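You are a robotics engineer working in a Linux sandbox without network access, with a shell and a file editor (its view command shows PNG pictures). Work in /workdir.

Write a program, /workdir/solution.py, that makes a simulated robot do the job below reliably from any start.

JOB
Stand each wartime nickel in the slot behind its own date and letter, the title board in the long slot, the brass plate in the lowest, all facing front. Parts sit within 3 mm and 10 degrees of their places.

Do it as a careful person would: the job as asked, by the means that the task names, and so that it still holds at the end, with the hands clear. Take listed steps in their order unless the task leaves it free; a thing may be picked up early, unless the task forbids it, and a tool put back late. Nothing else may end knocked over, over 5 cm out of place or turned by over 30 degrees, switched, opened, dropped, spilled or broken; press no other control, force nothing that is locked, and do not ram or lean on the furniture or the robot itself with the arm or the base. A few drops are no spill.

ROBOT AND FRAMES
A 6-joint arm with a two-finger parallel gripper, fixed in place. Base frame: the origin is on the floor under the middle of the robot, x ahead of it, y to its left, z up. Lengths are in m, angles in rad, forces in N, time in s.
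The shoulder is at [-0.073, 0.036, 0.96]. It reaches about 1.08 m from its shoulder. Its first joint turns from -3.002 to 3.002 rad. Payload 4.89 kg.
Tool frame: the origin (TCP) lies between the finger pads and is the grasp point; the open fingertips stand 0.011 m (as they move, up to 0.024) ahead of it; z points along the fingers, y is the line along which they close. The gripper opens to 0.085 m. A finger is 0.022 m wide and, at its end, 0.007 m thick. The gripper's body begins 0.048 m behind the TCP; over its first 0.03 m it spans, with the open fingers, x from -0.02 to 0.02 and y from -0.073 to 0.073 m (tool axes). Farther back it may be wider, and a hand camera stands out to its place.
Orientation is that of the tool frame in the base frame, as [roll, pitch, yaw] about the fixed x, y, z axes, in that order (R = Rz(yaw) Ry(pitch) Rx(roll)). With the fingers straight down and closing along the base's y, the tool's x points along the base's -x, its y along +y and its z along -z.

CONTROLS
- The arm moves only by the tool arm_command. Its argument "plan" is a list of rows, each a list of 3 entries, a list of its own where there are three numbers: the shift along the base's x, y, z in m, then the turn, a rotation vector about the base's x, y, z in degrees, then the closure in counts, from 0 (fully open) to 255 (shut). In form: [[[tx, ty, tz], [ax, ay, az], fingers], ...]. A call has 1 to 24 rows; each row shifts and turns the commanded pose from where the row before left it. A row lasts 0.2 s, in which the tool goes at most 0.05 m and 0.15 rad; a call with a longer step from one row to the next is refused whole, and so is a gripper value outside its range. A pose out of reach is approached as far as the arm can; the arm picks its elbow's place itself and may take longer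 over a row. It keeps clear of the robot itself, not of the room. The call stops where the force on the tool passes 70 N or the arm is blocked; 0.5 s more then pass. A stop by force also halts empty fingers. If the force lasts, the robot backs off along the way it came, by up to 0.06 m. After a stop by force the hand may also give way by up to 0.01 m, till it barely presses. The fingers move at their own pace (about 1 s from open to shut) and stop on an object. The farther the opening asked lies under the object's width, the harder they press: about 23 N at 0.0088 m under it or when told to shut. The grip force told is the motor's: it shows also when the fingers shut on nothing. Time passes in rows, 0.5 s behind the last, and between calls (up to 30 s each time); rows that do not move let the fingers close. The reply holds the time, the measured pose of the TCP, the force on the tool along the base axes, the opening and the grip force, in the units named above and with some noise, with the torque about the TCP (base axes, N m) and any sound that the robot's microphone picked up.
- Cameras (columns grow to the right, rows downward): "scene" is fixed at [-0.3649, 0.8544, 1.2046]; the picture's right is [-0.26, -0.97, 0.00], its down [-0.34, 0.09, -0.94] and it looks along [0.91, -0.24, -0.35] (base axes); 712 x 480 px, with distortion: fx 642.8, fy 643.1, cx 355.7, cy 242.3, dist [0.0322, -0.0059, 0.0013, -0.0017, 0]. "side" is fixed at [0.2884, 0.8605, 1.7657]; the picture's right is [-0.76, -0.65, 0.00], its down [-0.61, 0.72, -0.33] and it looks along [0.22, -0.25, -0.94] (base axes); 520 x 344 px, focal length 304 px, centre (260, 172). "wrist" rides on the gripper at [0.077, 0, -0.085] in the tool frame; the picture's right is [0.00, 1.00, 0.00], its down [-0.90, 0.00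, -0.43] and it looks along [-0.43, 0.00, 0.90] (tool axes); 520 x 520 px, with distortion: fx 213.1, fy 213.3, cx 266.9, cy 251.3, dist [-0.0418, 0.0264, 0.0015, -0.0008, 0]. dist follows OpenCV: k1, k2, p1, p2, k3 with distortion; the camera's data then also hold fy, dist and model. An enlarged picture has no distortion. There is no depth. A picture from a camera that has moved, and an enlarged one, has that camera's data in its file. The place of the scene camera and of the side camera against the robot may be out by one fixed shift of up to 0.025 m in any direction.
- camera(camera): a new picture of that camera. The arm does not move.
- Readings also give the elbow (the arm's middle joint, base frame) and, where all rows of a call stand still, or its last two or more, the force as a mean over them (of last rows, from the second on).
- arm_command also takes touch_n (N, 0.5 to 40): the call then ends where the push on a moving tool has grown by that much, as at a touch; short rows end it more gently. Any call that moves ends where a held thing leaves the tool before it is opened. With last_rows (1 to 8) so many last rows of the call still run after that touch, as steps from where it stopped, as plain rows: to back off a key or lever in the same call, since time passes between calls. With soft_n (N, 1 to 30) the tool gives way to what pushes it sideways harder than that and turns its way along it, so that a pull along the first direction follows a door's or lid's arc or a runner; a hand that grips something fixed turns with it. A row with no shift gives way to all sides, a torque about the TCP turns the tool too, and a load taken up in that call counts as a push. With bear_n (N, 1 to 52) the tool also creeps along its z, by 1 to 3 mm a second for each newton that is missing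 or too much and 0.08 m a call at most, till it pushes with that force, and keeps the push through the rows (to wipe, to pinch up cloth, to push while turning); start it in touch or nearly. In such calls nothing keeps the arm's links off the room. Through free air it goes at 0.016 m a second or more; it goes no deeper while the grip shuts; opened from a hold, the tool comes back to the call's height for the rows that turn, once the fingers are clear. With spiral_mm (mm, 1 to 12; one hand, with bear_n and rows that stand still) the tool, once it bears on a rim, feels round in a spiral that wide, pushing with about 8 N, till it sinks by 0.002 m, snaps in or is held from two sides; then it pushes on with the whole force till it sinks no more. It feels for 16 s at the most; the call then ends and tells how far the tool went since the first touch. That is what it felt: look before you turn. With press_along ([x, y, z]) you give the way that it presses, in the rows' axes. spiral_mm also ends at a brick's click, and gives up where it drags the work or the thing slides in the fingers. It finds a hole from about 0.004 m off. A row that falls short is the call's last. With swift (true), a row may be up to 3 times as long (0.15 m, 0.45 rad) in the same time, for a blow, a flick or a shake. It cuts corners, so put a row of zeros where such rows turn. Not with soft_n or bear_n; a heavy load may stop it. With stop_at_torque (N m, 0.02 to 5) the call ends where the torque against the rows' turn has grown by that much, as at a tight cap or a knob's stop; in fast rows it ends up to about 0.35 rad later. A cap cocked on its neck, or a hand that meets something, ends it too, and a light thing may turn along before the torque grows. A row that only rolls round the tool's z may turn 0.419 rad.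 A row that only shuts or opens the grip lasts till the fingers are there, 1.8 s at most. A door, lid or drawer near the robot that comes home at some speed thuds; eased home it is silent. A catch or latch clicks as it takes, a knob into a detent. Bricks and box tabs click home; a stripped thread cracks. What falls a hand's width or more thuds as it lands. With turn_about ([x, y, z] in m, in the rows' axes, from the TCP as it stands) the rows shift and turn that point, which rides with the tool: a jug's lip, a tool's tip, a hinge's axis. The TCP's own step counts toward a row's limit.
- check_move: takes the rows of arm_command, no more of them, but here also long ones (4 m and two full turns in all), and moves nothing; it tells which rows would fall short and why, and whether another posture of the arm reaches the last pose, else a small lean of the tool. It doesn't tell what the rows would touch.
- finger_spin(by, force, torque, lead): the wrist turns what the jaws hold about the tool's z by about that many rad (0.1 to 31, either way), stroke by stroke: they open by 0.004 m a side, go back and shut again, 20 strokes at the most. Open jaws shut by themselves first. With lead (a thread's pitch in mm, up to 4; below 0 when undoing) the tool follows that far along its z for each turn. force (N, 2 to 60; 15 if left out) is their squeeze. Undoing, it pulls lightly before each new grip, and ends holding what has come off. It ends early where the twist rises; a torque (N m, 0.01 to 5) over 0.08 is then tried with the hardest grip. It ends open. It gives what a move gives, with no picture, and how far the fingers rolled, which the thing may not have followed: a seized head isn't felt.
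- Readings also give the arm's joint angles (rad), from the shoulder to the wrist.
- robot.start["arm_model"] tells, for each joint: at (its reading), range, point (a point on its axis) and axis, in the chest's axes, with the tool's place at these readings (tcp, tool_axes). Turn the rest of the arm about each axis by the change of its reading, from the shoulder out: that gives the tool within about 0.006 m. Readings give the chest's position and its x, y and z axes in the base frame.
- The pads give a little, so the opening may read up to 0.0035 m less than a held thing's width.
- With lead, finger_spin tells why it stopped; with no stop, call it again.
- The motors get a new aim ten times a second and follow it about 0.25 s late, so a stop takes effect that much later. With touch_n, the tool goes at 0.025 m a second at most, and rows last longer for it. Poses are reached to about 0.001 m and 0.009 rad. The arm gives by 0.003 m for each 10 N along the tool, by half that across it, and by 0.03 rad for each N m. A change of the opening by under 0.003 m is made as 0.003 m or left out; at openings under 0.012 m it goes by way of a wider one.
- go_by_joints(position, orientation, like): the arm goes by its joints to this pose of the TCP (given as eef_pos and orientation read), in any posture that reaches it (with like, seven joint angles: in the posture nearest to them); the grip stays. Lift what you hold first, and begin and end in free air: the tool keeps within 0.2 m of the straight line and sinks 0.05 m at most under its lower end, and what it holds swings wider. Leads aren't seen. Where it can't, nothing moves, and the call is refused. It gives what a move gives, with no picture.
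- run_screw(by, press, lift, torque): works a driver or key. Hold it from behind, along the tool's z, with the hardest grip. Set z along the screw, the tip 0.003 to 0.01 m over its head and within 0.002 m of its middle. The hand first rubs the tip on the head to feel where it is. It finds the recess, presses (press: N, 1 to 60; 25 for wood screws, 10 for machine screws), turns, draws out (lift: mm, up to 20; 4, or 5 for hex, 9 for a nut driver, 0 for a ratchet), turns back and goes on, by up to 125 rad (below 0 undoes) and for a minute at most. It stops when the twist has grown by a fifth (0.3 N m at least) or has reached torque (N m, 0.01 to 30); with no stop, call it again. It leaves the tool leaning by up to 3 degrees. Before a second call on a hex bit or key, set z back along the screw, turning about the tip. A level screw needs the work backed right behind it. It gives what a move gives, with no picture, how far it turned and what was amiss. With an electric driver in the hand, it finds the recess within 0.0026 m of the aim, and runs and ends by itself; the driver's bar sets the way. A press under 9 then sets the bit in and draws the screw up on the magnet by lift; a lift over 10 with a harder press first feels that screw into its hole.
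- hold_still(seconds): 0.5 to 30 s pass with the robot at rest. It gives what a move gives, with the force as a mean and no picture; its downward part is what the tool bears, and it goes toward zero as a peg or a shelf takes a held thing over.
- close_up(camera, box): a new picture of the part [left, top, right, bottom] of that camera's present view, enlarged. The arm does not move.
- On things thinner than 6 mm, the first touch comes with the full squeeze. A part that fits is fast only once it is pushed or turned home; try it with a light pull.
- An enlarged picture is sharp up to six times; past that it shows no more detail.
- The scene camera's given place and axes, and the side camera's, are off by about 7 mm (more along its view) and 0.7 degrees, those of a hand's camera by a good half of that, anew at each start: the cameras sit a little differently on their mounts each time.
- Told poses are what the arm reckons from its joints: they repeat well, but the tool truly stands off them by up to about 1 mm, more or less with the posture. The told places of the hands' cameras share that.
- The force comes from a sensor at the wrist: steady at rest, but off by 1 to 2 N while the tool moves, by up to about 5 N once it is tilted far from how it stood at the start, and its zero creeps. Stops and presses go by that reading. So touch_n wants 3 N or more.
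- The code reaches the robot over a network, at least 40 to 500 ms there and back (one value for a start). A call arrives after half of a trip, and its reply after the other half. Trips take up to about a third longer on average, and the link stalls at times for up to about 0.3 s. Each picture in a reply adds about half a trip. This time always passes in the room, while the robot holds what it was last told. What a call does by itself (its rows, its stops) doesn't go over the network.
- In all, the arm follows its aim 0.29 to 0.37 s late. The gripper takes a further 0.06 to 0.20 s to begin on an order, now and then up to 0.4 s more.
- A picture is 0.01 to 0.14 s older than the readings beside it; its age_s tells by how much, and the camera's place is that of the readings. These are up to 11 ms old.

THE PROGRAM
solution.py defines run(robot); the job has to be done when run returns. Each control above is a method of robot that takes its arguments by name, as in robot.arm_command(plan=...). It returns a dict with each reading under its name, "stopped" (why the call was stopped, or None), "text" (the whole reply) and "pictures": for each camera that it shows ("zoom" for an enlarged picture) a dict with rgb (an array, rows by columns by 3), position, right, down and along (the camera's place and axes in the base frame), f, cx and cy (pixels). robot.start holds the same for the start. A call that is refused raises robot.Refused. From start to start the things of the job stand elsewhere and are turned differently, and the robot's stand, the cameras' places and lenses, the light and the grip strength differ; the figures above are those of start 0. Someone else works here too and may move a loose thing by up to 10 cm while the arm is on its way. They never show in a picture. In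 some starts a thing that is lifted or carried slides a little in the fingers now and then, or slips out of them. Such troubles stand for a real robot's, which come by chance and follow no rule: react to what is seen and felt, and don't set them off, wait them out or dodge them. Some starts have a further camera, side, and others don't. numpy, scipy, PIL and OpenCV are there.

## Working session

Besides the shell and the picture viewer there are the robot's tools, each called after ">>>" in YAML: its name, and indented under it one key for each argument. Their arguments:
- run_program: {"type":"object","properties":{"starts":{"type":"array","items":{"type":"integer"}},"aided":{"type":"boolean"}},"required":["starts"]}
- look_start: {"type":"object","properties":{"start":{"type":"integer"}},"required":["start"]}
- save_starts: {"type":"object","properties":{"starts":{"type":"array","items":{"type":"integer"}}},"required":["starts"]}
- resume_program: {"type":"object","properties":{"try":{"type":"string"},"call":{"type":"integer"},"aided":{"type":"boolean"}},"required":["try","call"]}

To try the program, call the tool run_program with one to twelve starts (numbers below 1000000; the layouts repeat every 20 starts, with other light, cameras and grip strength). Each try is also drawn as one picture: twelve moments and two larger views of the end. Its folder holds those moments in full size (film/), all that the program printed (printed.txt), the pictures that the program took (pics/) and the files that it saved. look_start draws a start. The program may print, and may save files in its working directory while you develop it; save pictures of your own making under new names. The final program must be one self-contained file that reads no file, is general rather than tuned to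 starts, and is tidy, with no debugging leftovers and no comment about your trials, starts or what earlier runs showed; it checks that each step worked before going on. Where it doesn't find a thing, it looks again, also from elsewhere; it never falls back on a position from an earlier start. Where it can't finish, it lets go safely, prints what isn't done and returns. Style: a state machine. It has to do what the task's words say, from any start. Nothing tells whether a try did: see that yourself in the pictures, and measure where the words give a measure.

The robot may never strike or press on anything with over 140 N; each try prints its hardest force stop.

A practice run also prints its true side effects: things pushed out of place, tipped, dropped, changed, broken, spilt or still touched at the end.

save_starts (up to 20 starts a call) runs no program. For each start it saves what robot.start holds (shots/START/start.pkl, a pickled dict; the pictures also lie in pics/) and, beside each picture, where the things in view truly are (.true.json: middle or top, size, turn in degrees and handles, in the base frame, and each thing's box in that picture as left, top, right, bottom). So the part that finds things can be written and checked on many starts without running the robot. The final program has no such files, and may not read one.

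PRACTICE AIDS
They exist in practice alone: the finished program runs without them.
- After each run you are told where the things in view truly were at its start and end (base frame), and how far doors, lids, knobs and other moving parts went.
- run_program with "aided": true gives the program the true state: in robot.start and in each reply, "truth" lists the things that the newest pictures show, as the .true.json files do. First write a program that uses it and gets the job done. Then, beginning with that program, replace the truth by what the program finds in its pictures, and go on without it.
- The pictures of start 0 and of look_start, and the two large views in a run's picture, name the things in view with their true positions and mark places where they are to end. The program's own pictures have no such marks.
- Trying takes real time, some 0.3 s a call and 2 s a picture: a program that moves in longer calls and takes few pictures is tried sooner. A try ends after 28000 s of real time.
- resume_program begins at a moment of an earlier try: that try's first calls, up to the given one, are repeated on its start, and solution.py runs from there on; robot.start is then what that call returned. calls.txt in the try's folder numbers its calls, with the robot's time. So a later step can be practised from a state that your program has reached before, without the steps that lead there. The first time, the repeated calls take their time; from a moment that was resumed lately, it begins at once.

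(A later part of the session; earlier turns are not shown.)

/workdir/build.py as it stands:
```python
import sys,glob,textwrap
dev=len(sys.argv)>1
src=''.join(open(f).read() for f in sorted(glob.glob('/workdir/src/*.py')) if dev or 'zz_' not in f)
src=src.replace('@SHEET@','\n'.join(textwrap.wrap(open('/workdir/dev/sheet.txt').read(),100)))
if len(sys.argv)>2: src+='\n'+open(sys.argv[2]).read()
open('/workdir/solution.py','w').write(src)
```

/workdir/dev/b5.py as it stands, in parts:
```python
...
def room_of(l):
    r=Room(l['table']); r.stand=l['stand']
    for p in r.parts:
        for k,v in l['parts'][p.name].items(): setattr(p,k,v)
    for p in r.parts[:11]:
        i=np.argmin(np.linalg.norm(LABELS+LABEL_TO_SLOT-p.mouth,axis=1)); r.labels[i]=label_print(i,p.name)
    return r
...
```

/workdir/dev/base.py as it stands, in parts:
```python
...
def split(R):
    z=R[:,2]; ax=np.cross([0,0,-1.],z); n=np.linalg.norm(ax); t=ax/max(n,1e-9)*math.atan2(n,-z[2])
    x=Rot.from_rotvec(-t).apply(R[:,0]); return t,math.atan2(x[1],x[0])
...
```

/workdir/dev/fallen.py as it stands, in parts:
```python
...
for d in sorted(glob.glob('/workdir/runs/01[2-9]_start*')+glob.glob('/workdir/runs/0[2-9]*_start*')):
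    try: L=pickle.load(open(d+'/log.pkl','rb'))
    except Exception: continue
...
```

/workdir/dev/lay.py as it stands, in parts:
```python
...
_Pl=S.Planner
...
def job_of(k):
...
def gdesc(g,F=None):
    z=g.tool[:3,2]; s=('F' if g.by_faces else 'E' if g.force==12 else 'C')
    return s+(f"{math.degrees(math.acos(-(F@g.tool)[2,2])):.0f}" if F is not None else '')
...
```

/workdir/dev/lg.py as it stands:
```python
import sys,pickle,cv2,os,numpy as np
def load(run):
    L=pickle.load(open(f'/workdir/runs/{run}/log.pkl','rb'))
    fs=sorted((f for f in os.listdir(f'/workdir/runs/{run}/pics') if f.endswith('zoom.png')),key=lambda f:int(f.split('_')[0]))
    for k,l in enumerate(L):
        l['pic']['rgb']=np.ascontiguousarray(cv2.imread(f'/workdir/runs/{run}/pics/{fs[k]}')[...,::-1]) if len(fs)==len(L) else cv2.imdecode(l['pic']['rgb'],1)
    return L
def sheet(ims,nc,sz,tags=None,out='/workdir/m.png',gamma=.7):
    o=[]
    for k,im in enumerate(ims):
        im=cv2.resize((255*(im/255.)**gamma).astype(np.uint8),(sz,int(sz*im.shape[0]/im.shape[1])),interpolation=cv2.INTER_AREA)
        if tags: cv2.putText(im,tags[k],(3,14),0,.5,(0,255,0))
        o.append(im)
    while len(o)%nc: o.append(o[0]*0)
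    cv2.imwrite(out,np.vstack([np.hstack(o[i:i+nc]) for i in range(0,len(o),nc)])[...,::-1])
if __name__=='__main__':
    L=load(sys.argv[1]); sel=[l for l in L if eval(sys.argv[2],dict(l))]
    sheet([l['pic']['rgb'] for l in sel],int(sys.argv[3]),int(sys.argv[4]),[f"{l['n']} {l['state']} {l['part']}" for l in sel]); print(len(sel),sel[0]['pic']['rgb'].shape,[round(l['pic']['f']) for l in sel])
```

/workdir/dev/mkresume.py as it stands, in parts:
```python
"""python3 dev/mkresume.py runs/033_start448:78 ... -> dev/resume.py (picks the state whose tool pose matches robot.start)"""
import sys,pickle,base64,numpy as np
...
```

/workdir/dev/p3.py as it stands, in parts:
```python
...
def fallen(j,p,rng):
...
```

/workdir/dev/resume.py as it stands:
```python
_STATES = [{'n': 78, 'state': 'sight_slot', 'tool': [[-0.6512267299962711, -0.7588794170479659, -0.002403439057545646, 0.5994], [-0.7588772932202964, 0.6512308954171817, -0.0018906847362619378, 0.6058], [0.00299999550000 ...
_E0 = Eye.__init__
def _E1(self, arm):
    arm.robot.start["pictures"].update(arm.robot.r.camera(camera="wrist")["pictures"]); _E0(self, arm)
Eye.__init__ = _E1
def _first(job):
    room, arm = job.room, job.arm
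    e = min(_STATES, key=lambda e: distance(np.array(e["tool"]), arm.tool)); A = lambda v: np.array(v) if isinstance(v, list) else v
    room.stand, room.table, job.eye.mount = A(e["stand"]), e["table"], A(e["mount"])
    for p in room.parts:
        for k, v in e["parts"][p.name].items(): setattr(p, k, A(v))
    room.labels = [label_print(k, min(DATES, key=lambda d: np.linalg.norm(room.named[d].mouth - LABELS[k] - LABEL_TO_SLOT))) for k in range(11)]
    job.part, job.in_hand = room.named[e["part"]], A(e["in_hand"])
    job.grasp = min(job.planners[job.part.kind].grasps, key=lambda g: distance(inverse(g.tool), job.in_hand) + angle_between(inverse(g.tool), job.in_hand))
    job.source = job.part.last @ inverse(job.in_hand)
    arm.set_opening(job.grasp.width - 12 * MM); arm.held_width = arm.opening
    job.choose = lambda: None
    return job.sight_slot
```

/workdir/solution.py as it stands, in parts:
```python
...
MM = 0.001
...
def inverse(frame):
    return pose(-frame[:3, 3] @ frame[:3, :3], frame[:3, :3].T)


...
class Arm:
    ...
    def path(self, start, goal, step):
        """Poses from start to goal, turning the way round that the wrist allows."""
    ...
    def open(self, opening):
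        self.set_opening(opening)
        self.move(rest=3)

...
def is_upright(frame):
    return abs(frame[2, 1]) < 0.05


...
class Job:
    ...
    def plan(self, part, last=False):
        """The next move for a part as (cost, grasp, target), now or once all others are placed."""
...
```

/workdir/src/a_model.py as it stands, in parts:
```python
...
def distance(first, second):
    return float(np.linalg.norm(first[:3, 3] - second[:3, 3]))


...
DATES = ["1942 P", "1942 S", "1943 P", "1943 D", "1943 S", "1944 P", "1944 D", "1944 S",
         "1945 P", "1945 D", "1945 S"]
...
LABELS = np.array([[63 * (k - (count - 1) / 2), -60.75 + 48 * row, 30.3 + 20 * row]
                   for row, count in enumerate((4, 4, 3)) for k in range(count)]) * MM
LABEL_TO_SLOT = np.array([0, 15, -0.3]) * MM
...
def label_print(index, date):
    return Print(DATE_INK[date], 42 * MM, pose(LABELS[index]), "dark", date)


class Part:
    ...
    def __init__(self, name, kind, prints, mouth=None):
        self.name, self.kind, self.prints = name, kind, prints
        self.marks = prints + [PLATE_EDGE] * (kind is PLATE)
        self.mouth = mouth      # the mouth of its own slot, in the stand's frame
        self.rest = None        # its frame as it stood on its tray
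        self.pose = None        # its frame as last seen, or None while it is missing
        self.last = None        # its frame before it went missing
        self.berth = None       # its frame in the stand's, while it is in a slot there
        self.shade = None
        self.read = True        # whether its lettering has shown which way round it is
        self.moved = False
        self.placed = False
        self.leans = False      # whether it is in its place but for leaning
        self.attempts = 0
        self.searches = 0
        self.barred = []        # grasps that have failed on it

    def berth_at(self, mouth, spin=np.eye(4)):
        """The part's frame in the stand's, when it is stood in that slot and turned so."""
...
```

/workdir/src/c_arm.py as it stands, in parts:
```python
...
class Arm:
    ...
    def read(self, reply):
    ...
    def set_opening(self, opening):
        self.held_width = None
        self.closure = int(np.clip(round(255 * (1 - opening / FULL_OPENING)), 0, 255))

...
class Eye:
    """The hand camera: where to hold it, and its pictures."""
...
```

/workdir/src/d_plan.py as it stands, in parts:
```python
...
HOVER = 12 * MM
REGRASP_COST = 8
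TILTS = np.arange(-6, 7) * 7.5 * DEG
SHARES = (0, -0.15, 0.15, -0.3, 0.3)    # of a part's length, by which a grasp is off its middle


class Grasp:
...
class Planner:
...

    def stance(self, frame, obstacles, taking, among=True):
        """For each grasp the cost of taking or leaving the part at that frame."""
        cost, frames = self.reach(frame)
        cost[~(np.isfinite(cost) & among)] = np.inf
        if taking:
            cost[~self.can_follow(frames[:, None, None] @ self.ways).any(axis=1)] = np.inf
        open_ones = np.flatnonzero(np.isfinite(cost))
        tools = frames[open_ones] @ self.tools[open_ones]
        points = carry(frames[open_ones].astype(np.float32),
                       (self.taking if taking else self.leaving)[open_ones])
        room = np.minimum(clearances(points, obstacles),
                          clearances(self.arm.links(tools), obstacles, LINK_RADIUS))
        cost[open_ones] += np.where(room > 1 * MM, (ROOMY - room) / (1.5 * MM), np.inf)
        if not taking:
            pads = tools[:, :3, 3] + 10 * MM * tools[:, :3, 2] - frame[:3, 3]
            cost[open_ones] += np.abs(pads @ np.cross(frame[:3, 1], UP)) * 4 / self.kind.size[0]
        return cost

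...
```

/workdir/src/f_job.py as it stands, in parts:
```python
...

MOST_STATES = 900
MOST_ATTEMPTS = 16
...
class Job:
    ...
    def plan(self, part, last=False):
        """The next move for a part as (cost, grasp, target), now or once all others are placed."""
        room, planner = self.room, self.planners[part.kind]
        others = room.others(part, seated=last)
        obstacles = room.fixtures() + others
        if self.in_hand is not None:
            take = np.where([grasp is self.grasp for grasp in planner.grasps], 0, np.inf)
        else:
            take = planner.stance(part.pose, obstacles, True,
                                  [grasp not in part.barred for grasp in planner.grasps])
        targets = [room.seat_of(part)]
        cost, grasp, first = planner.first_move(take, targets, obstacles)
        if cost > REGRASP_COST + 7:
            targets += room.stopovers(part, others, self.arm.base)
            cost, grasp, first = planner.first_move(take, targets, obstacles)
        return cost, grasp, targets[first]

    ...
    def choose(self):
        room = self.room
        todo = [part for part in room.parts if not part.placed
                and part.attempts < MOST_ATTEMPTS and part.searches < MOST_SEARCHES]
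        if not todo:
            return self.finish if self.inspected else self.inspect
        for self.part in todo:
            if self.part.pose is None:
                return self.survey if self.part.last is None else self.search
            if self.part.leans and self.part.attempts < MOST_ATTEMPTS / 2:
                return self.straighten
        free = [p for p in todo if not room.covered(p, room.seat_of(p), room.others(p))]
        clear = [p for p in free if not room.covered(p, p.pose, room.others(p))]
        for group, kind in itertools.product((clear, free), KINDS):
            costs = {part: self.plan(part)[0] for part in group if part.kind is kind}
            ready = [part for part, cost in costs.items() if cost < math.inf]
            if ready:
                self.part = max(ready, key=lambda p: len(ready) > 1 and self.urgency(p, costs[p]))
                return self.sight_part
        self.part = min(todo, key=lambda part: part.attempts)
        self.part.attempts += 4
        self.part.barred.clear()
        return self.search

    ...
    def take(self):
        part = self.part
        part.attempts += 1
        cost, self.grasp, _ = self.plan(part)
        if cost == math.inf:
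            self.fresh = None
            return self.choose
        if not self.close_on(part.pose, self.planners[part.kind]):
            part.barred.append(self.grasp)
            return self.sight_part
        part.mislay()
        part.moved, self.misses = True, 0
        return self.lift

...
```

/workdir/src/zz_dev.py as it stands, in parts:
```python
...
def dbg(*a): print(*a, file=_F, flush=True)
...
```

>>> resume_program:
  try: "020_start127"
  call: 307
  aided: true

```text
start 127: the program ran to its end; ended at 954 s after 139 calls; force stops 0; side effects: none; picture: runs/051_start127/film.png
truly, at the start (base frame, m): stepped coin stand middle [0.478, 0.596, 0.795], turned -42.0 degrees; wartime nickel holder middle [0.614, 0.413, 0.793], turned -41.0 degrees; wartime nickel holder middle [0.213, 0.764, 0.793], turned -46.0 degrees; wartime nickel holder middle [0.632, 0.311, 0.793], turned -41.0 degrees; wartime nickel holder middle [0.204, 0.867, 0.793], turned -46.0 degrees; wartime nickel holder middle [0.316, 0.753, 0.793], turned -46.0 degrees; wartime nickel holder middle [0.675, 0.361, 0.793], turned -41.0 degrees; wartime nickel holder middle [0.157, 0.821, 0.793], turned -46.0 degrees; wartime nickel holder middle [0.571, 0.363, 0.793], turned -41.0 degrees; wartime nickel holder middle [0.693, 0.259, 0.793], turned -41.0 degrees; wartime nickel holder middle [0.269, 0.706, 0.793], turned -46.0 degrees; wartime nickel holder middle [0.26, 0.81, 0.793], turned -46.0 degrees; title board middle [0.721, 0.414, 0.81], turned -41.0 degrees; brass plate middle [0.31, 0.859, 0.782], turned -46.0 degrees
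truly, at the end (base frame, m): stepped coin stand middle [0.478, 0.596, 0.795], turned -42.0 degrees; wartime nickel holder middle [0.377, 0.624, 0.806], turned -42.0 degrees; wartime nickel holder middle [0.423, 0.583, 0.806], turned -42.0 degrees; wartime nickel holder middle [0.471, 0.541, 0.806], turned -42.0 degrees; wartime nickel holder middle [0.517, 0.499, 0.806], turned -42.0 degrees; wartime nickel holder middle [0.408, 0.66, 0.826], turned -42.0 degrees; wartime nickel holder middle [0.455, 0.618, 0.826], turned -42.0 degrees; wartime nickel holder middle [0.502, 0.576, 0.826], turned -42.0 degrees; wartime nickel holder middle [0.549, 0.535, 0.826], turned -42.0 degrees; wartime nickel holder middle [0.464, 0.675, 0.846], turned -42.0 degrees; wartime nickel holder middle [0.511, 0.633, 0.846], turned -42.0 degrees; wartime nickel holder middle [0.556, 0.59, 0.846], turned -42.0 degrees; title board middle [0.535, 0.66, 0.854], turned -42.0 degrees; brass plate middle [0.306, 0.855, 0.782], turned -46.0 degrees; first nickel board middle [0.257, 0.807, 0.768], turned -46.0 degrees; nickel middle [0.635, 0.846, 0.763], turned -45.0 degrees
truly, parts that move: scale tare button slides from 0 (shut) to 2 (open) mm: -0 at the start, -0 to -0 on the way, -0 at the end
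All parts stand in their slots.
```

>>> resume_program:
  try: "020_start120"
  call: 339
  aided: true

```text
start 120: the program ran to its end; ended at 957 s after 119 calls; force stops 0; side effects: none; picture: runs/052_start120/film.png
truly, at the start (base frame, m): stepped coin stand middle [0.515, 0.667, 0.795], turned -49.0 degrees; wartime nickel holder middle [0.675, 0.543, 0.793], turned -43.0 degrees; wartime nickel holder middle [0.271, 0.825, 0.793], turned -44.0 degrees; wartime nickel holder middle [0.688, 0.44, 0.793], turned -43.0 degrees; wartime nickel holder middle [0.26, 0.928, 0.793], turned -44.0 degrees; wartime nickel holder middle [0.374, 0.816, 0.793], turned -44.0 degrees; wartime nickel holder middle [0.733, 0.488, 0.793], turned -43.0 degrees; wartime nickel holder middle [0.214, 0.881, 0.793], turned -44.0 degrees; wartime nickel holder middle [0.63, 0.495, 0.793], turned -43.0 degrees; wartime nickel holder middle [0.746, 0.385, 0.793], turned -43.0 degrees; wartime nickel holder middle [0.328, 0.769, 0.793], turned -44.0 degrees; wartime nickel holder middle [0.317, 0.872, 0.793], turned -44.0 degrees; title board middle [0.782, 0.539, 0.81], turned -43.0 degrees; brass plate middle [0.366, 0.922, 0.782], turned -44.0 degrees; second nickel board middle [0.735, 0.49, 0.774], turned -43.0 degrees
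truly, at the end (base frame, m): stepped coin stand middle [0.515, 0.667, 0.795], turned -49.0 degrees; wartime nickel holder middle [0.418, 0.708, 0.806], turned -49.0 degrees; wartime nickel holder middle [0.459, 0.66, 0.806], turned -49.0 degrees; wartime nickel holder middle [0.5, 0.613, 0.806], turned -49.0 degrees; wartime nickel holder middle [0.541, 0.565, 0.806], turned -49.0 degrees; wartime nickel holder middle [0.454, 0.739, 0.826], turned -49.0 degrees; wartime nickel holder middle [0.496, 0.692, 0.826], turned -49.0 degrees; wartime nickel holder middle [0.537, 0.644, 0.826], turned -49.0 degrees; wartime nickel holder middle [0.578, 0.596, 0.826], turned -49.0 degrees; wartime nickel holder middle [0.509, 0.746, 0.846], turned -49.0 degrees; wartime nickel holder middle [0.552, 0.699, 0.846], turned -49.0 degrees; wartime nickel holder middle [0.592, 0.65, 0.846], turned -49.0 degrees; title board middle [0.579, 0.723, 0.854], turned -49.0 degrees; brass plate middle [0.359, 0.915, 0.782], turned -44.0 degrees; first nickel board middle [0.312, 0.867, 0.768], turned -44.0 degrees; nickel middle [0.706, 0.917, 0.763], turned -45.0 degrees
All parts stand in their slots.
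```

```bash
cd /workdir; for d in runs/051_* runs/052_*; do echo == $d; cut -c1-150 $d/dev.txt | tail -n +5 | grep -v "outline\|sight_part" | head -42; done
```

```text
== runs/051_start127
[14-14 t655 c0.0] choose title board title board
    noted title board placed=False seen12 at[724.7 457.5 779.6] up0.93 err[-0.8 -0.5 -3. ] yaw-0.5 tilt111/111
[14-24 t677 c2.8] search title board 
[24-24 t677 c1.8] choose title board title board
    noted title board placed=False seen11 at[724.6 457.1 779.2] up0.93 err[-0.6 -0.1 -3.2] yaw-0.4 tilt111/111
[24-33 t704 c3.2] search title board 
[33-33 t704 c2.2] choose title board title board
    noted title board placed=False seen11 at[724.6 457.2 780.1] up0.94 err[-0.7 -0.9 -3.5] yaw-0.5 tilt110/111
[33-41 t725 c3.5] search title board 
      move 43 True [724.2 488.1 925.9] w84.8 [-0.1, -0.6, -1.7] ([0.727, 0.459, 0.778], -40.0, 111)
      move 44 True [727.5 491.4 820.3] w84.8 [0.4, -0.5, -1.4] ([0.727, 0.459, 0.778], -40.0, 111)
      move 45 True [735.1 467.7 796.3] w85.5 [-0.2, 0.8, 1.4] ([0.727, 0.459, 0.778], -40.0, 111)
      move 46 True [735.4 467.  796.1] w86.0 [-1.0, 1.8, 2.0] ([0.727, 0.459, 0.778], -40.0, 111)
      move 47 True [734.7 466.1 796.5] w85.5 [0.8, 1.6, 2.5] ([0.727, 0.459, 0.778], -40.0, 111)
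      move 48 True [734.7 466.  796.1] w85.5 [1.1, 2.0, 3.3] ([0.727, 0.459, 0.778], -40.0, 111)
      move 49 True [723.3 452.5 791.9] w85.3 [-0.4, -0.1, -1.2] ([0.72, 0.45, 0.78], -40.0, 115)
      move 50 True [723.2 452.7 792.1] w85.3 [-1.1, 0.2, -0.6] ([0.72, 0.45, 0.78], -40.0, 115)
[41-50 t760 c1.3] take title board C cost=8.0 z=[0.6 0.8 0. ] tilt=42 spare=79 w=0.0853
[51-54 t770 c1.5] sight_slot title board  err[-0.9 -1.7  1.5] yaw-0.0 tilt0/0 [476.2 595.3 761.5] -42.04
    push 7N gap 17.6 at[-17.8  -1.1  -0.5] rot[ 0.3 -0.2  1.1] [-2.5, -1.1, 8.6] [-0.03, -0.06, -0.1]
[54-63 t788 c0.1] insert title board 
[63-65 t793 c1.7] sight_slot title board  err[-0.9 -1.5  1.8] yaw-0.0 tilt0/0 [476.3 595.5 761.8] -42.04
    push 7N gap 17.1 at[-17.1   1.2  -0.3] rot[ 1.1 -0.6 -0.2] [-2.4, -0.7, 8.7] [-0.07, 0.13, -0.16]
[65-70 t807 c0.0] insert title board 
    push 11N gap 18.0 at[-18.1  -7.2   0.2] rot[-0.2  0.2  0.3] [-0.6, -1.5, 14.0] [-0.03, 0.19, -0.23]
    push 7N gap 17.8 at[-17.9   0.7   0.1] rot[-0.1  0.2  0.1] [-0.9, -0.5, 10.1] [-0.11, 0.12, -0.1]
    push 7N gap 18.1 at[-18.2  -0.1   0.5] rot[-3.5  0.3  0.2] [-1.3, -0.2, 8.5] [-0.18, 0.11, -0.13]
    push 7N gap 0.0 at[-0.   0.1  0.1] rot[ 3.1  0.3 -0. ] [-2.2, -0.6, 9.1] [-0.15, 0.09, -0.24]
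[70-91 t846 c0.2] feel_about title board 
    noted title board placed=False seen3 [-1.5  0.3 43.6] [-1.6 90.  -1.4] err[-6.3 -6.  -3.1] yaw-2.4 tilt90/90
    noted title board placed=False seen5 at[534.7 663.6 892.8] up0.06 err[-0.7 -1.8 -2.8] yaw-0.2 tilt90/90
[108-112 t894 c0.6] verify title board 
      move 113 True [ 581.6  624.2 1016.6] w15.5 [2.1, 2.1, 0.7] ([0.538, 0.663, 0.892], -132.0, 90)
      move 114 True [581.  623.9 927.1] w15.5 [2.3, 2.6, 1.3] ([0.538, 0.663, 0.892], -132.0, 90)
      move 115 True [582.1 623.5 925.4] w15.5 [1.8, 2.0, 1.5] ([0.538, 0.663, 0.892], -132.0, 90)
      move 116 True [580.9 623.6 925.7] w15.5 [2.1, 1.8, 1.0] ([0.538, 0.663, 0.892], -132.0, 90)
      move 117 True [560.6 639.8 901. ] w15.5 [2.1, 2.2, 1.2] ([0.538, 0.663, 0.892], -132.0, 90)
      move 118 True [561.5 639.4 900.1] w15.5 [2.3, 1.6, 1.1] ([0.538, 0.663, 0.892], -132.0, 90)
      move 119 True [561.7 639.6 900.1] w6.5 [2.9, 3.1, 1.0] ([0.537, 0.662, 0.892], -132.0, 90)
[112-119 t912 c0.1] take title board F cost=0.0 z=[ 0.7  0.  -0.7] tilt=45 spare=83 w=0.0065
[120-123 t921 c0.3] sight_slot title board  err[-1.1 -2.1  1.8] yaw-0.0 tilt0/0 [475.8 595.1 761.8] -42.02
    push 12N gap -2.0 at[-0.1  1.1 -1.9] rot[ 0.4 -0.6  0.5] [-1.3, -1.8, 8.8] [0.15, -0.23, 0.1]
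== runs/052_start120
[19-19 t712 c0.0] choose title board title board
    noted title board placed=False seen0 at[703.1 492.6 779.7] up-1.00 err[-0.3 -0.3  0.9] yaw-0.2 tilt89/90
[19-36 t758 c8.2] search title board 
      move 37 True [729.3 481.3 917.4] w84.8 [-1.2, 0.7, 2.6] ([0.704, 0.493, 0.78], -50.0, 90)
      move 38 True [728.8 481.1 822.8] w84.8 [-1.6, 0.9, 2.3] ([0.704, 0.493, 0.78], -50.0, 90)
      move 39 True [728.7 481.  823.9] w84.8 [-1.8, 1.6, 1.6] ([0.704, 0.493, 0.78], -50.0, 90)
      move 40 True [729.7 480.4 823.7] w84.8 [-2.6, 1.1, 1.3] ([0.704, 0.493, 0.78], -50.0, 90)
      move 41 True [728.9 479.4 823.8] w84.8 [-2.2, 0.5, 2.0] ([0.704, 0.493, 0.78], -50.0, 90)
      move 42 True [728.6 481.  823.7] w84.8 [-1.7, 0.8, 2.7] ([0.704, 0.493, 0.78], -50.0, 90)
      move 43 True [709.2 497.7 798.5] w84.8 [-1.2, 0.9, 2.0] ([0.704, 0.493, 0.78], -50.0, 90)
      move 44 True [709.3 497.7 798.6] w84.8 [-1.4, 0.6, 2.0] ([0.704, 0.493, 0.78], -50.0, 90)
      move 45 True [709.3 497.7 798.6] w84.8 [-1.3, 0.9, 2.2] ([0.704, 0.493, 0.78], -50.0, 90)
      move 46 True [709.3 496.3 798.7] w84.8 [-0.7, 0.8, 1.7] ([0.704, 0.493, 0.78], -50.0, 90)
      move 47 True [709.1 497.6 798.5] w84.8 [-1.4, 1.0, 1.0] ([0.704, 0.493, 0.78], -50.0, 90)
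      move 48 True [697.7 487.9 792.8] w84.8 [-1.5, 1.8, 2.0] ([0.698, 0.488, 0.78], -50.0, 90)
      move 49 True [697.8 487.8 793.1] w84.8 [-1.5, 1.2, 3.0] ([0.698, 0.488, 0.78], -50.0, 90)
[36-49 t792 c1.5] take title board C cost=8.0 z=[-0.7 -0.7 -0. ] tilt=45 spare=89 w=0.0848
[50-53 t802 c1.8] sight_slot title board  err[-0.5 -1.6  0.9] yaw-0.4 tilt0/0 [513.5 666.4 760.9] -49.44
    push 7N gap -0.3 at[-0.1  0.   0.3] rot[ 0.3 -0.4  0.8] [1.3, 1.2, 5.6] [-0.29, -0.1, -0.06]
[53-58 t816 c0.1] insert title board 
[74-85 t877 c1.1] verify title board 
[85-85 t877 c0.0] choose title board title board
    noted title board placed=False seen1 [ 2.4 -0.9 36.7] [-127.2    0.  -127.3] err[-0.6  1.6 -2.3] yaw-91.1 tilt90/90
[85-93 t890 c4.2] search title board 
      move 94 True [ 619.5  673.7 1012.3] w15.6 [-1.6, 0.8, 1.3] ([0.582, 0.72, 0.892], 41.0, 90)
      move 95 True [619.5 674.1 924.4] w15.6 [-1.4, 1.1, 2.5] ([0.582, 0.72, 0.892], 41.0, 90)
      move 96 True [602.6 692.9 899.2] w15.6 [-1.9, 1.0, 1.9] ([0.582, 0.72, 0.892], 41.0, 90)
      move 97 True [602.6 692.9 899.2] w15.6 [-1.7, 1.2, 2.3] ([0.582, 0.72, 0.892], 41.0, 90)
      move 98 True [602.3 693.9 897.9] w15.6 [-1.9, 1.6, 1.6] ([0.582, 0.72, 0.892], 41.0, 90)
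      move 99 True [603.2 693.6 899. ] w15.6 [-2.7, 0.6, 2.3] ([0.582, 0.72, 0.892], 41.0, 90)
      move 100 True [602.5 692.7 897.9] w15.6 [-2.0, 0.9, 2.0] ([0.582, 0.72, 0.892], 41.0, 90)
      move 101 True [603.4 693.1 897.9] w6.0 [0.2, 2.3, 1.9] ([0.581, 0.719, 0.892], -140.0, 90)
[93-101 t913 c0.1] take title board F cost=0.0 z=[-0.7  0.  -0.7] tilt=45 spare=54 w=0.006
[102-105 t922 c0.3] sight_slot title board  err[-0.8 -2.   1.1] yaw-0.3 tilt0/0 [512.9 666.4 761.1] -49.32
    push 12N gap -3.5 at[-3.   0.7 -3. ] rot[1.1 3.3 0.1] [-2.1, 2.5, 13.6] [-0.15, -0.08, -0.03]
[105-111 t946 c0.1] insert title board 
    noted title board placed=True seen3 [-0.3 -0.4 -0.4] [-0.1  0.1  0.1] err[-0.2 -1.8 -0.4] yaw-0.3 tilt0/0
[114-116 t956 c0.3] verify title board 
[116-116 t956 c0.0] choose title board title board
[116-117 t957 c0.0] finish title board 
```

```bash
cd /workdir && python3 build.py && cat > dev/relax.py <<'E'
import sys,pickle,time; sys.path[:0]=['/workdir','/workdir/dev']
from lay import *
import solution as S
from b5 import room_of
c0=S.clearances; X=[0]
def st(self, frame, obstacles, taking, among=True):
    if taking and not is_upright(frame): obstacles=[(F,np.maximum(s-2*X[0],0)) for F,s in obstacles]
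    return st0(self,frame,obstacles,taking,among)
import lay
st0=lay._Pl.stance; lay._Pl.stance=st
tot=0; ok=np.zeros(5,int)
for i,(run,n,name,F,l) in enumerate(pickle.load(open('/workdir/dev/fallen.pkl','rb'))):
    if run[:3]=='018' and name[0]=='t': continue
    j=job_of(int(run.split('start')[1])%20); j.room=r=room_of(l); p=r.named[name]; p.pose=F; tot+=1
    res=[]
    for k,x in enumerate((0,1,2,3,5)):
        X[0]=x*MM; cost,g,b=j.plan(p); res.append(cost)
        if cost<np.inf: ok[k:]+=1; break
    d=F[:3,3]-j.arm.base
    if len(res)>1: print(i,run,n,name[:6],f"r{math.hypot(*d[:2]):.2f} z{F[2,3]:.3f} slope{math.degrees(math.acos(abs(F[2,1]))):.0f} inS{((inverse(r.stand)@F)[:2,3]*1000).round(0)} placed{sum(q.placed for q in r.parts)}",np.round(res),gdesc(g,F) if cost<np.inf else '',flush=True)
print(ok,tot)
E
timeout 570 python3 dev/relax.py
```

```text
1 014_start11 434 1945 S r0.85 z0.847 slope81 inS[63. 52.] placed12 [inf inf inf inf inf] 
4 015_start12 238 1945 S r1.02 z0.761 slope3 inS[-470.    2.] placed2 [inf 32.] C30
34 018_start70 338 1944 S r0.83 z0.822 slope40 inS[ 71. -17.] placed10 [inf inf inf 42.] C34
50 020_start120 375 title  r0.79 z0.778 slope12 inS[254.  14.] placed11 [inf inf 25.] C47
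57 027_start363 271 1943 P r0.97 z0.783 slope44 inS[-102.  117.] placed5 [inf inf inf inf inf] 
69 031_start441 193 1942 P r0.76 z0.763 slope4 inS[165.   1.] placed3 [inf 30.] C4
74 033_start443 1215 1944 P r0.92 z0.817 slope20 inS[-29. -21.] placed11 [inf 25.] C18
89 041_start520 68 1945 P r0.79 z0.775 slope23 inS[158.   5.] placed1 [inf 37.] C8
92 041_start520 835 brass  r0.97 z0.763 slope6 inS[-172.  109.] placed11 [inf inf inf inf inf] 
101 041_start523 613 title  r0.89 z0.786 slope23 inS[-22. 251.] placed11 [inf inf inf inf inf] 
113 041_start537 1011 1944 D r0.79 z0.763 slope4 inS[-162.  -51.] placed8 [inf 39.] C4
117 049_start560 64 title  r0.91 z0.788 slope33 inS[232. 128.] placed12 [inf inf inf inf inf] 
[92 97 98 99 99] 104
```

```bash
cd /workdir && python3 - <<'E'
def sub(f,a,b,n=1):
    s=open(f).read(); assert s.count(a)==n,(f,a,s.count(a)); open(f,'w').write(s.replace(a,b))
sub('src/a_model.py','''        self.barred = []        # grasps that have failed on it
''','''        self.barred = []        # grasps that have failed on it
        self.cramped = 0        # how often no grasp has had room where it lies
''')
f='src/d_plan.py'
sub(f,'''    def stance(self, frame, obstacles, taking, among=True):
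''','''    def stance(self, frame, obstacles, taking, among=True, least_room=LEAST_ROOM[0]):
''')
sub(f,'np.where(room > 1 * MM, ','np.where(room > least_room, ')
sub(f,'''REGRASP_COST = 8
''','''REGRASP_COST = 8
# The room asked for round the hand. It is drawn wider than it is and goes in by touch, so less
# is asked each time that a part turns out to be cramped.
LEAST_ROOM = np.array([1, -0.5, -2]) * MM
''')
f='src/f_job.py'
sub(f,'''                                  [grasp not in part.barred for grasp in planner.grasps])
''','''                                  [grasp not in part.barred for grasp in planner.grasps],
                                  LEAST_ROOM.take(part.cramped, mode="clip"))
''')
sub(f,'''        self.part.attempts += 4
''','''        self.part.attempts += 3
        self.part.cramped += 1
''')
sub(f,'''        part.moved, self.misses = True, 0
''','''        part.moved, part.cramped, self.misses = True, 0, 0
''')
E
cat > dev/mkresume2.py <<'E'
"""python3 dev/mkresume2.py runs/X:call:name ... -> dev/resume.py : only that (fallen) part is handled"""
import sys,pickle,numpy as np
S=[]
def pl(v):
    if isinstance(v,np.ndarray): return v.tolist()
    if isinstance(v,dict): return {k:pl(x) for k,x in v.items()}
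    if isinstance(v,np.generic): return v.item()
    return v
for a in sys.argv[1:]:
    d,n,name=a.split(':'); L=pickle.load(open(d+'/log.pkl','rb'))
    e=[e for e in L if e['n']==int(n)][0]; e['part']=name.replace('_',' '); print(d,n,e['state'],e['in_hand'] is not None)
    S.append(pl({k:e[k] for k in e if k not in('pic','truth')}))
open('dev/resume.py','w').write('_STATES = '+repr(S)+'''
_E0 = Eye.__init__
def _E1(self, arm):
    for cam in ("wrist", "scene"): arm.robot.start["pictures"].update(arm.robot.r.camera(camera=cam)["pictures"])
    _E0(self, arm)
Eye.__init__ = _E1
def _first(job):
    room, arm, spy = job.room, job.arm, job.robot
    e = min(_STATES, key=lambda e: distance(np.array(e["tool"]), arm.tool)); A = lambda v: np.array(v) if isinstance(v, list) else v
    room.stand, room.table, job.eye.mount = A(e["stand"]), e["table"], A(e["mount"])
    for p in room.parts:
        for k, v in e["parts"][p.name].items(): setattr(p, k, A(v))
        if not p.placed and p.name != e["part"]: p.attempts = 99
    room.labels = [label_print(k, min(DATES, key=lambda d: np.linalg.norm(room.named[d].mouth - LABELS[k] - LABEL_TO_SLOT))) for k in range(11)]
    job.part = room.named[e["part"]]; job.part.attempts = 1
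    arm.set_opening(arm.opening)
    mv = arm.move
    def move(*a, **k):
        ok = mv(*a, **k)
        if spy.state == "take" and (not ok or np.abs(spy.last["force"]).max() > 6): dbg("      move", spy.n, ok, arm.tool[:3, 3] * 1000, f"w{arm.opening * 1000:.1f}", spy.last["force"])
        return ok
    arm.move = move
    return job.search
''')
E
python3 dev/mkresume2.py runs/031_start441:193:1942_P runs/041_start520:68:1945_P runs/018_start70:338:1944_S runs/020_start120:375:title_board runs/033_start443:1215:1944_P runs/041_start537:1011:1944_D runs/015_start12:238:1945_S && python3 build.py dev dev/resume.py
```

```text
runs/031_start441 193 sight_part False
runs/041_start520 68 sight_part False
runs/018_start70 338 sight_part False
runs/020_start120 375 sight_part False
runs/033_start443 1215 search False
runs/041_start537 1011 sight_part False
runs/015_start12 238 sight_part False
```

>>> resume_program:
  try: "041_start520"
  call: 68
  aided: true

```text
start 520: the program ran to its end; ended at 350 s after 66 calls; force stops 0; side effects: none; picture: runs/053_start520/film.png
truly, at the start (base frame, m): stepped coin stand middle [0.515, 0.667, 0.795], turned -49.0 degrees; wartime nickel holder middle [0.675, 0.543, 0.793], turned -43.0 degrees; wartime nickel holder middle [0.271, 0.825, 0.793], turned -44.0 degrees; wartime nickel holder middle [0.688, 0.44, 0.793], turned -43.0 degrees; wartime nickel holder middle [0.26, 0.928, 0.793], turned -44.0 degrees; wartime nickel holder middle [0.374, 0.816, 0.793], turned -44.0 degrees; wartime nickel holder middle [0.733, 0.488, 0.793], turned -43.0 degrees; wartime nickel holder middle [0.214, 0.881, 0.793], turned -44.0 degrees; wartime nickel holder middle [0.63, 0.495, 0.793], turned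 -43.0 degrees; wartime nickel holder middle [0.746, 0.385, 0.793], turned -43.0 degrees; wartime nickel holder middle [0.328, 0.769, 0.793], turned -44.0 degrees; wartime nickel holder middle [0.317, 0.872, 0.793], turned -44.0 degrees; title board middle [0.782, 0.539, 0.81], turned -43.0 degrees; brass plate middle [0.366, 0.922, 0.782], turned -44.0 degrees
truly, at the end (base frame, m): stepped coin stand middle [0.515, 0.667, 0.795], turned -49.0 degrees; wartime nickel holder middle [0.677, 0.545, 0.793], turned -43.0 degrees; wartime nickel holder middle [0.271, 0.825, 0.793], turned -44.0 degrees; wartime nickel holder middle [0.688, 0.44, 0.793], turned -44.0 degrees; wartime nickel holder middle [0.26, 0.928, 0.793], turned -44.0 degrees; wartime nickel holder middle [0.374, 0.816, 0.793], turned -44.0 degrees; wartime nickel holder middle [0.733, 0.488, 0.793], turned -43.0 degrees; wartime nickel holder middle [0.214, 0.881, 0.793], turned -44.0 degrees; wartime nickel holder middle [0.63, 0.494, 0.793], turned -44.0 degrees; wartime nickel holder middle [0.512, 0.747, 0.846], turned -49.0 degrees; wartime nickel holder middle [0.553, 0.7, 0.846], turned -49.0 degrees; wartime nickel holder middle [0.317, 0.872, 0.793], turned -44.0 degrees; title board middle [0.781, 0.539, 0.81], turned -43.0 degrees; brass plate middle [0.366, 0.922, 0.782], turned -44.0 degrees; first nickel board middle [0.318, 0.873, 0.768], turned -44.0 degrees; second nickel board middle [0.734, 0.489, 0.774], turned -43.0 degrees
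Not done: 1942 P, 1942 S, 1943 P, 1943 D, 1943 S, 1944 P, 1944 D, 1944 S, 1945 S, title board, brass plate
```

>>> resume_program:
  try: "031_start441"
  call: 193
  aided: true

```text
start 441: the program ran to its end; ended at 646 s after 79 calls; force stops 0; side effects: none; picture: runs/054_start441/film.png
truly, at the start (base frame, m): stepped coin stand middle [0.541, 0.603, 0.795], turned -50.0 degrees; wartime nickel holder middle [0.682, 0.411, 0.793], turned -47.0 degrees; wartime nickel holder middle [0.277, 0.751, 0.793], turned -33.0 degrees; wartime nickel holder middle [0.688, 0.308, 0.793], turned -47.0 degrees; wartime nickel holder middle [0.245, 0.85, 0.793], turned -33.0 degrees; wartime nickel holder middle [0.38, 0.763, 0.793], turned -33.0 degrees; wartime nickel holder middle [0.737, 0.353, 0.793], turned -47.0 degrees; wartime nickel holder middle [0.209, 0.794, 0.793], turned -33.0 degrees; wartime nickel holder middle [0.634, 0.366, 0.793], turned -47.0 degrees; wartime nickel holder middle [0.743, 0.249, 0.793], turned -47.0 degrees; wartime nickel holder middle [0.344, 0.708, 0.793], turned -33.0 degrees; wartime nickel holder middle [0.312, 0.806, 0.793], turned -33.0 degrees; title board middle [0.788, 0.4, 0.81], turned -47.0 degrees; brass plate middle [0.35, 0.865, 0.782], turned -33.0 degrees; second nickel board middle [0.738, 0.354, 0.774], turned -47.0 degrees
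truly, at the end (base frame, m): stepped coin stand middle [0.541, 0.603, 0.795], turned -50.0 degrees; wartime nickel holder middle [0.445, 0.646, 0.806], turned -49.0 degrees; wartime nickel holder middle [0.276, 0.751, 0.793], turned -33.0 degrees; wartime nickel holder middle [0.688, 0.307, 0.793], turned -47.0 degrees; wartime nickel holder middle [0.245, 0.85, 0.793], turned -33.0 degrees; wartime nickel holder middle [0.379, 0.763, 0.793], turned -33.0 degrees; wartime nickel holder middle [0.737, 0.352, 0.793], turned -47.0 degrees; wartime nickel holder middle [0.209, 0.794, 0.793], turned -33.0 degrees; wartime nickel holder middle [0.634, 0.366, 0.793], turned -47.0 degrees; wartime nickel holder middle [0.539, 0.683, 0.846], turned -50.0 degrees; wartime nickel holder middle [0.58, 0.636, 0.846], turned -50.0 degrees; wartime nickel holder middle [0.62, 0.587, 0.846], turned -49.0 degrees; title board middle [0.788, 0.4, 0.81], turned -47.0 degrees; brass plate middle [0.35, 0.865, 0.782], turned -33.0 degrees; first nickel board middle [0.313, 0.808, 0.768], turned -33.0 degrees; nickel middle [0.75, 0.807, 0.763], turned -35.0 degrees
Not done: 1942 S, 1943 P, 1943 D, 1943 S, 1944 P, 1944 D, 1944 S, title board, brass plate
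```

>>> resume_program:
  try: "018_start70"
  call: 338
  aided: true

```text
start 70: the program ran to its end; ended at 1435 s after 257 calls; force stops 0; side effects: none; picture: runs/055_start70/film.png
truly, at the start (base frame, m): stepped coin stand middle [0.546, 0.618, 0.796], turned 117.0 degrees; wartime nickel holder middle [0.646, 0.391, 0.793], turned -47.0 degrees; wartime nickel holder middle [0.224, 0.748, 0.793], turned -40.0 degrees; wartime nickel holder middle [0.651, 0.287, 0.793], turned -47.0 degrees; wartime nickel holder middle [0.206, 0.85, 0.793], turned -40.0 degrees; wartime nickel holder middle [0.328, 0.747, 0.793], turned -40.0 degrees; wartime nickel holder middle [0.7, 0.332, 0.793], turned -47.0 degrees; wartime nickel holder middle [0.163, 0.8, 0.793], turned -40.0 degrees; wartime nickel holder middle [0.597, 0.346, 0.793], turned -47.0 degrees; wartime nickel holder middle [0.706, 0.228, 0.793], turned -47.0 degrees; wartime nickel holder middle [0.285, 0.696, 0.793], turned -40.0 degrees; wartime nickel holder middle [0.267, 0.798, 0.793], turned -40.0 degrees; title board middle [0.752, 0.379, 0.81], turned -47.0 degrees; brass plate middle [0.312, 0.852, 0.782], turned -40.0 degrees; second nickel board middle [0.702, 0.333, 0.774], turned -47.0 degrees
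truly, at the end (base frame, m): stepped coin stand middle [0.546, 0.618, 0.796], turned 117.0 degrees; wartime nickel holder middle [0.629, 0.554, 0.808], turned 117.0 degrees; wartime nickel holder middle [0.6, 0.61, 0.808], turned 117.0 degrees; wartime nickel holder middle [0.572, 0.667, 0.808], turned 117.0 degrees; wartime nickel holder middle [0.543, 0.723, 0.808], turned 117.0 degrees; wartime nickel holder middle [0.586, 0.532, 0.827], turned 117.0 degrees; wartime nickel holder middle [0.557, 0.588, 0.827], turned 117.0 degrees; wartime nickel holder middle [0.529, 0.645, 0.827], turned 117.0 degrees; wartime nickel holder middle [0.5, 0.701, 0.827], turned 117.0 degrees; wartime nickel holder middle [0.529, 0.539, 0.847], turned 117.0 degrees; wartime nickel holder middle [0.5, 0.595, 0.847], turned 117.0 degrees; wartime nickel holder middle [0.471, 0.651, 0.847], turned 117.0 degrees; title board middle [0.751, 0.379, 0.81], turned -47.0 degrees; brass plate middle [0.312, 0.852, 0.782], turned -40.0 degrees; nickel middle [0.761, 0.724, 0.763], turned -55.0 degrees; nickel middle [0.777, 0.707, 0.763], turned -30.0 degrees
Not done: title board, brass plate
```

>>> resume_program:
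  try: "020_start120"
  call: 375
  aided: true

```text
start 120: the program ran to its end; ended at 1252 s after 187 calls; force stops 0; side effects: none; picture: runs/056_start120/film.png
truly, at the start (base frame, m): stepped coin stand middle [0.515, 0.667, 0.795], turned -49.0 degrees; wartime nickel holder middle [0.675, 0.543, 0.793], turned -43.0 degrees; wartime nickel holder middle [0.271, 0.825, 0.793], turned -44.0 degrees; wartime nickel holder middle [0.688, 0.44, 0.793], turned -43.0 degrees; wartime nickel holder middle [0.26, 0.928, 0.793], turned -44.0 degrees; wartime nickel holder middle [0.374, 0.816, 0.793], turned -44.0 degrees; wartime nickel holder middle [0.733, 0.488, 0.793], turned -43.0 degrees; wartime nickel holder middle [0.214, 0.881, 0.793], turned -44.0 degrees; wartime nickel holder middle [0.63, 0.495, 0.793], turned -43.0 degrees; wartime nickel holder middle [0.746, 0.385, 0.793], turned -43.0 degrees; wartime nickel holder middle [0.328, 0.769, 0.793], turned -44.0 degrees; wartime nickel holder middle [0.317, 0.872, 0.793], turned -44.0 degrees; title board middle [0.782, 0.539, 0.81], turned -43.0 degrees; brass plate middle [0.366, 0.922, 0.782], turned -44.0 degrees; second nickel board middle [0.735, 0.49, 0.774], turned -43.0 degrees
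truly, at the end (base frame, m): stepped coin stand middle [0.515, 0.667, 0.795], turned -49.0 degrees; wartime nickel holder middle [0.418, 0.708, 0.806], turned -49.0 degrees; wartime nickel holder middle [0.459, 0.661, 0.806], turned -49.0 degrees; wartime nickel holder middle [0.5, 0.613, 0.806], turned -49.0 degrees; wartime nickel holder middle [0.542, 0.566, 0.806], turned -49.0 degrees; wartime nickel holder middle [0.455, 0.74, 0.826], turned -49.0 degrees; wartime nickel holder middle [0.496, 0.692, 0.826], turned -49.0 degrees; wartime nickel holder middle [0.537, 0.644, 0.826], turned -49.0 degrees; wartime nickel holder middle [0.578, 0.597, 0.826], turned -49.0 degrees; wartime nickel holder middle [0.511, 0.747, 0.846], turned -49.0 degrees; wartime nickel holder middle [0.553, 0.7, 0.846], turned -49.0 degrees; wartime nickel holder middle [0.594, 0.652, 0.846], turned -49.0 degrees; title board middle [0.691, 0.489, 0.779], turned -44.0 degrees; brass plate middle [0.359, 0.915, 0.782], turned -44.0 degrees; second nickel board middle [0.721, 0.482, 0.774], turned -44.0 degrees; first nickel board middle [0.312, 0.867, 0.768], turned -44.0 degrees
Not done: title board, brass plate
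```

```bash
cd /workdir; for d in runs/05[3-6]_*; do echo == $d; cut -c1-150 $d/dev.txt | grep -v "outline\|sight_part\|sight_slot\|insert\|push" | awk '/inspect/{exit} {print}' | head -24; done
```

```text
== runs/053_start520
    noted 1945 P placed=False seen4 at[621.4 550.5 774.7] up0.92 err[-0.1 -0.7  0.7] yaw-0.4 tilt92/94
[0-12 t220 c2.4] search 1945 P 
[12-22 t251 c1.2] take 1945 P C cost=8.8 z=[0.5 0.9 0. ] tilt=8 spare=140 w=0.0501
[23-29 t271 c0.0] lay_down 1945 P 
    noted 1945 P placed=False seen4 at[743.9 384.6 781.3] up1.00 err[ 0.4 -1.3  1.1] yaw-0.3 tilt88/90
[29-38 t289 c2.4] search 1945 P 
[38-44 t308 c1.1] take 1945 P C cost=9.5 z=[ 0.   0.9 -0.5] tilt=28 spare=264 w=0.0501
    noted 1945 P placed=True seen1 [ 0.3 -0.1 -1. ] [-0.4  0.3 -0.1] err[-0.7 -0.7 -0. ] yaw-0.4 tilt1/0
[59-61 t345 c0.3] verify 1945 P 
[61-61 t345 c0.0] choose 1945 P 1945 P
    noted 1945 P placed=True seen1 [-0.2 -0.  -0.7] [-0.5  0.3 -0. ] err[-0.8 -0.2  0.2] yaw-0.3 tilt1/0
    noted 1945 D placed=True seen1 [ 0.  -0.  -0.6] [-0.2 -0.2  0. ] err[ 0.1 -0.6  0.3] yaw-0.3 tilt0/0
== runs/054_start441
    noted 1942 P placed=False seen3 at[649.2 480.1 763.3] up1.00 err[ 0.3 -0.3  1.2] yaw0.4 tilt87/90
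[0-12 t489 c3.6] search 1942 P 
[12-12 t489 c5.4] choose 1942 P 1942 P
    noted 1942 P placed=False seen4 at[648.9 479.8 763.8] up1.00 err[ 0.4 -0.8  0.9] yaw0.4 tilt87/90
[12-21 t517 c2.0] search 1942 P 
[21-29 t542 c1.3] take 1942 P C cost=8.8 z=[-0.7  0.7 -0. ] tilt=45 spare=226 w=0.05
    noted 1942 P placed=False seen1 [-0.6 -0.1 -1. ] [  0.1 -90.   -0.2] err[-0.1  1.   0.2] yaw117.4 tilt90/90
    noted 1942 P placed=False seen1 [-0.5 -0.1  0.7] [  0.  -89.7  -0.2] err[ 1.4 -0.3 -0.1] yaw-131.3 tilt90/90
[45-49 t583 c0.6] verify 1942 P 
[49-60 t606 c0.1] take 1942 P F cost=0.3 z=[-0.7  0.  -0.7] tilt=45 spare=86 w=0.0065
    noted 1942 P placed=True seen1 [-0.1 -0.2 -1.1] [-0.4 -0.3  0.2] err[-0.3  1.   0.1] yaw0.1 tilt1/0
[72-74 t640 c0.2] verify 1942 P 
[74-74 t640 c0.0] choose 1942 P 1942 P
    noted 1942 P placed=True seen1 [-1.7 -0.1 -2.7] [-0.5  0.6  0.4] err[-1.  -0.1 -1.9] yaw0.3 tilt1/0
    noted 1945 P placed=True seen1 [-0. -0. -1.] [-0.5  0.1  0.1] err[-1.4  0.6 -0. ] yaw0.9 tilt0/0
    noted 1945 D placed=True seen1 [ 0.2 -0.  -0.6] [-0.4  0.5 -0. ] err[-0.6  0.4  0.6] yaw0.8 tilt0/0
    noted 1945 S placed=True seen1 [ 0.8 -0.  -0.9] [-0.5 -0.1  0.1] err[-0.2  2.2  0.4] yaw-0.1 tilt1/0
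== runs/055_start70
    noted 1944 S placed=False seen4 at[528.2 689.3 821.9] up0.77 err[-0.3 -0.2  0.2] yaw0.1 tilt121/121
[0-10 t795 c3.0] search 1944 S 
[10-10 t795 c1.4] choose 1944 S 1944 S
    noted 1944 S placed=False seen4 at[528.3 689.3 821.8] up0.77 err[-0.3 -0.1  0.3] yaw0.1 tilt121/121
[10-19 t823 c3.2] search 1944 S 
[19-19 t823 c1.8] choose 1944 S 1944 S
    noted 1944 S placed=False seen4 at[528.3 689.3 822.1] up0.77 err[-0.2 -0.3  0.2] yaw0.1 tilt121/121
[19-27 t840 c3.1] search 1944 S 
      move 31 False [506.8 702.5 853.3] w64.0 [-1.1, 1.3, 1.1]
[27-33 t866 c1.4] take 1944 S 
    noted 1944 S placed=False seen4 at[528.3 689.1 822. ] up0.77 err[-0.1 -0.2  0.2] yaw0.2 tilt121/121
[33-43 t889 c3.0] search 1944 S 
      move 49 False [513.5 703.  855.2] w64.0 [-0.6, 0.6, 0.8]
[43-51 t919 c1.9] take 1944 S 
    noted 1944 S placed=False seen4 at[528.4 689.4 821.9] up0.77 err[-0.4 -0.3  0.3] yaw0.3 tilt121/122
[51-61 t940 c2.8] search 1944 S 
      move 67 False [513.7 702.  855.4] w64.0 [-1.3, 1.8, 0.9]
[61-69 t964 c1.6] take 1944 S 
    noted 1944 S placed=False seen4 at[528.3 689.4 822. ] up0.77 err[-0.4 -0.3  0.1] yaw0.3 tilt121/122
[69-78 t987 c3.4] search 1944 S 
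      move 82 False [513.8 703.1 854.8] w64.0 [-0.3, 2.0, 1.0]
[78-84 t1010 c1.8] take 1944 S 
    noted 1944 S placed=False seen4 at[528.3 689.3 822.3] up0.77 err[-0.2 -0.5  0. ] yaw0.3 tilt121/122
[84-93 t1028 c3.1] search 1944 S 
== runs/056_start120
    noted title board placed=False seen0 at[690.4 483.9 778.3] up-0.98 err[-0.4 -0.6  0.5] yaw-0.0 tilt100/101
[0-10 t781 c3.4] search title board 
[10-10 t781 c2.3] choose title board title board
    noted title board placed=False seen0 at[689.8 483.9 777.9] up-0.98 err[-0.8 -0.9  1.1] yaw0.0 tilt102/101
[10-18 t801 c3.4] search title board 
[18-18 t801 c1.9] choose title board title board
    noted title board placed=False seen0 at[690.2 484.1 778.3] up-0.98 err[-0.6 -0.6  0.6] yaw0.1 tilt100/101
[18-26 t818 c4.0] search title board 
      move 30 False [672.6 482.9 802.6] w85.2 [-0.3, -0.9, 2.1]
[26-32 t845 c1.4] take title board 
    noted title board placed=False seen0 at[690.3 484.1 778.3] up-0.98 err[-0.5 -0.6  0.5] yaw0.1 tilt101/101
[32-41 t868 c4.0] search title board 
      move 48 False [706.7 448.  807.8] w85.2 [-1.1, 1.1, 2.2]
[41-50 t895 c1.4] take title board 
    noted title board placed=False seen0 at[690.4 484.1 778.2] up-0.98 err[-0.5 -0.7  0.5] yaw0.0 tilt101/101
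[50-59 t915 c3.6] search title board 
      move 66 False [690.3 462.6 807.7] w85.2 [-1.5, 1.2, 2.3]
[59-68 t942 c1.3] take title board 
    noted title board placed=False seen0 at[690.4 484.1 778. ] up-0.98 err[-0.5 -0.9  0.5] yaw-0.0 tilt101/101
[68-77 t956 c4.0] search title board 
      move 83 False [685.5 467.4 807.2] w85.2 [-1.2, 0.2, 2.5]
[77-85 t982 c1.4] take title board 
    noted title board placed=False seen0 at[690.5 484.1 778.3] up-0.98 err[-0.5 -0.6  0.4] yaw0.0 tilt101/101
[85-94 t1000 c3.6] search title board 
```

```bash
cd /workdir && python3 - <<'E'
def sub(f,a,b,n=1):
    s=open(f).read(); assert s.count(a)==n,(f,a,s.count(a)); open(f,'w').write(s.replace(a,b))
sub('src/d_plan.py','''# The room asked for round the hand. It is drawn wider than it is and goes in by touch, so less
# is asked each time that a part turns out to be cramped.
''','''# The room that the hand must have. It goes in by touch, so less is asked each time that a part
# turns out to be cramped.
''')
E
python3 build.py && awk 'length>100' src/[a-f]*.py; python3 -m pyflakes solution.py 2>/dev/null | head; python3 - <<'E'
import ast,re
s=open('/workdir/solution.py').read(); t=ast.parse(s)
names=[n.name for n in ast.walk(t) if isinstance(n,(ast.FunctionDef,ast.ClassDef))]+[x.id for n in t.body if isinstance(n,ast.Assign) for x in n.targets if isinstance(x,ast.Name)]
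print([n for n in names if len(re.findall(r'\b'+n+r'\b',s))<2], len(s.splitlines()))
E
grep -n "open(\|dbg\|truth\|pickle" solution.py | grep -v "arm.open\|self.open\|def open"; rm -rf old/src_v11; cp -r src old/src_v11
```

```text
[] 1993
```

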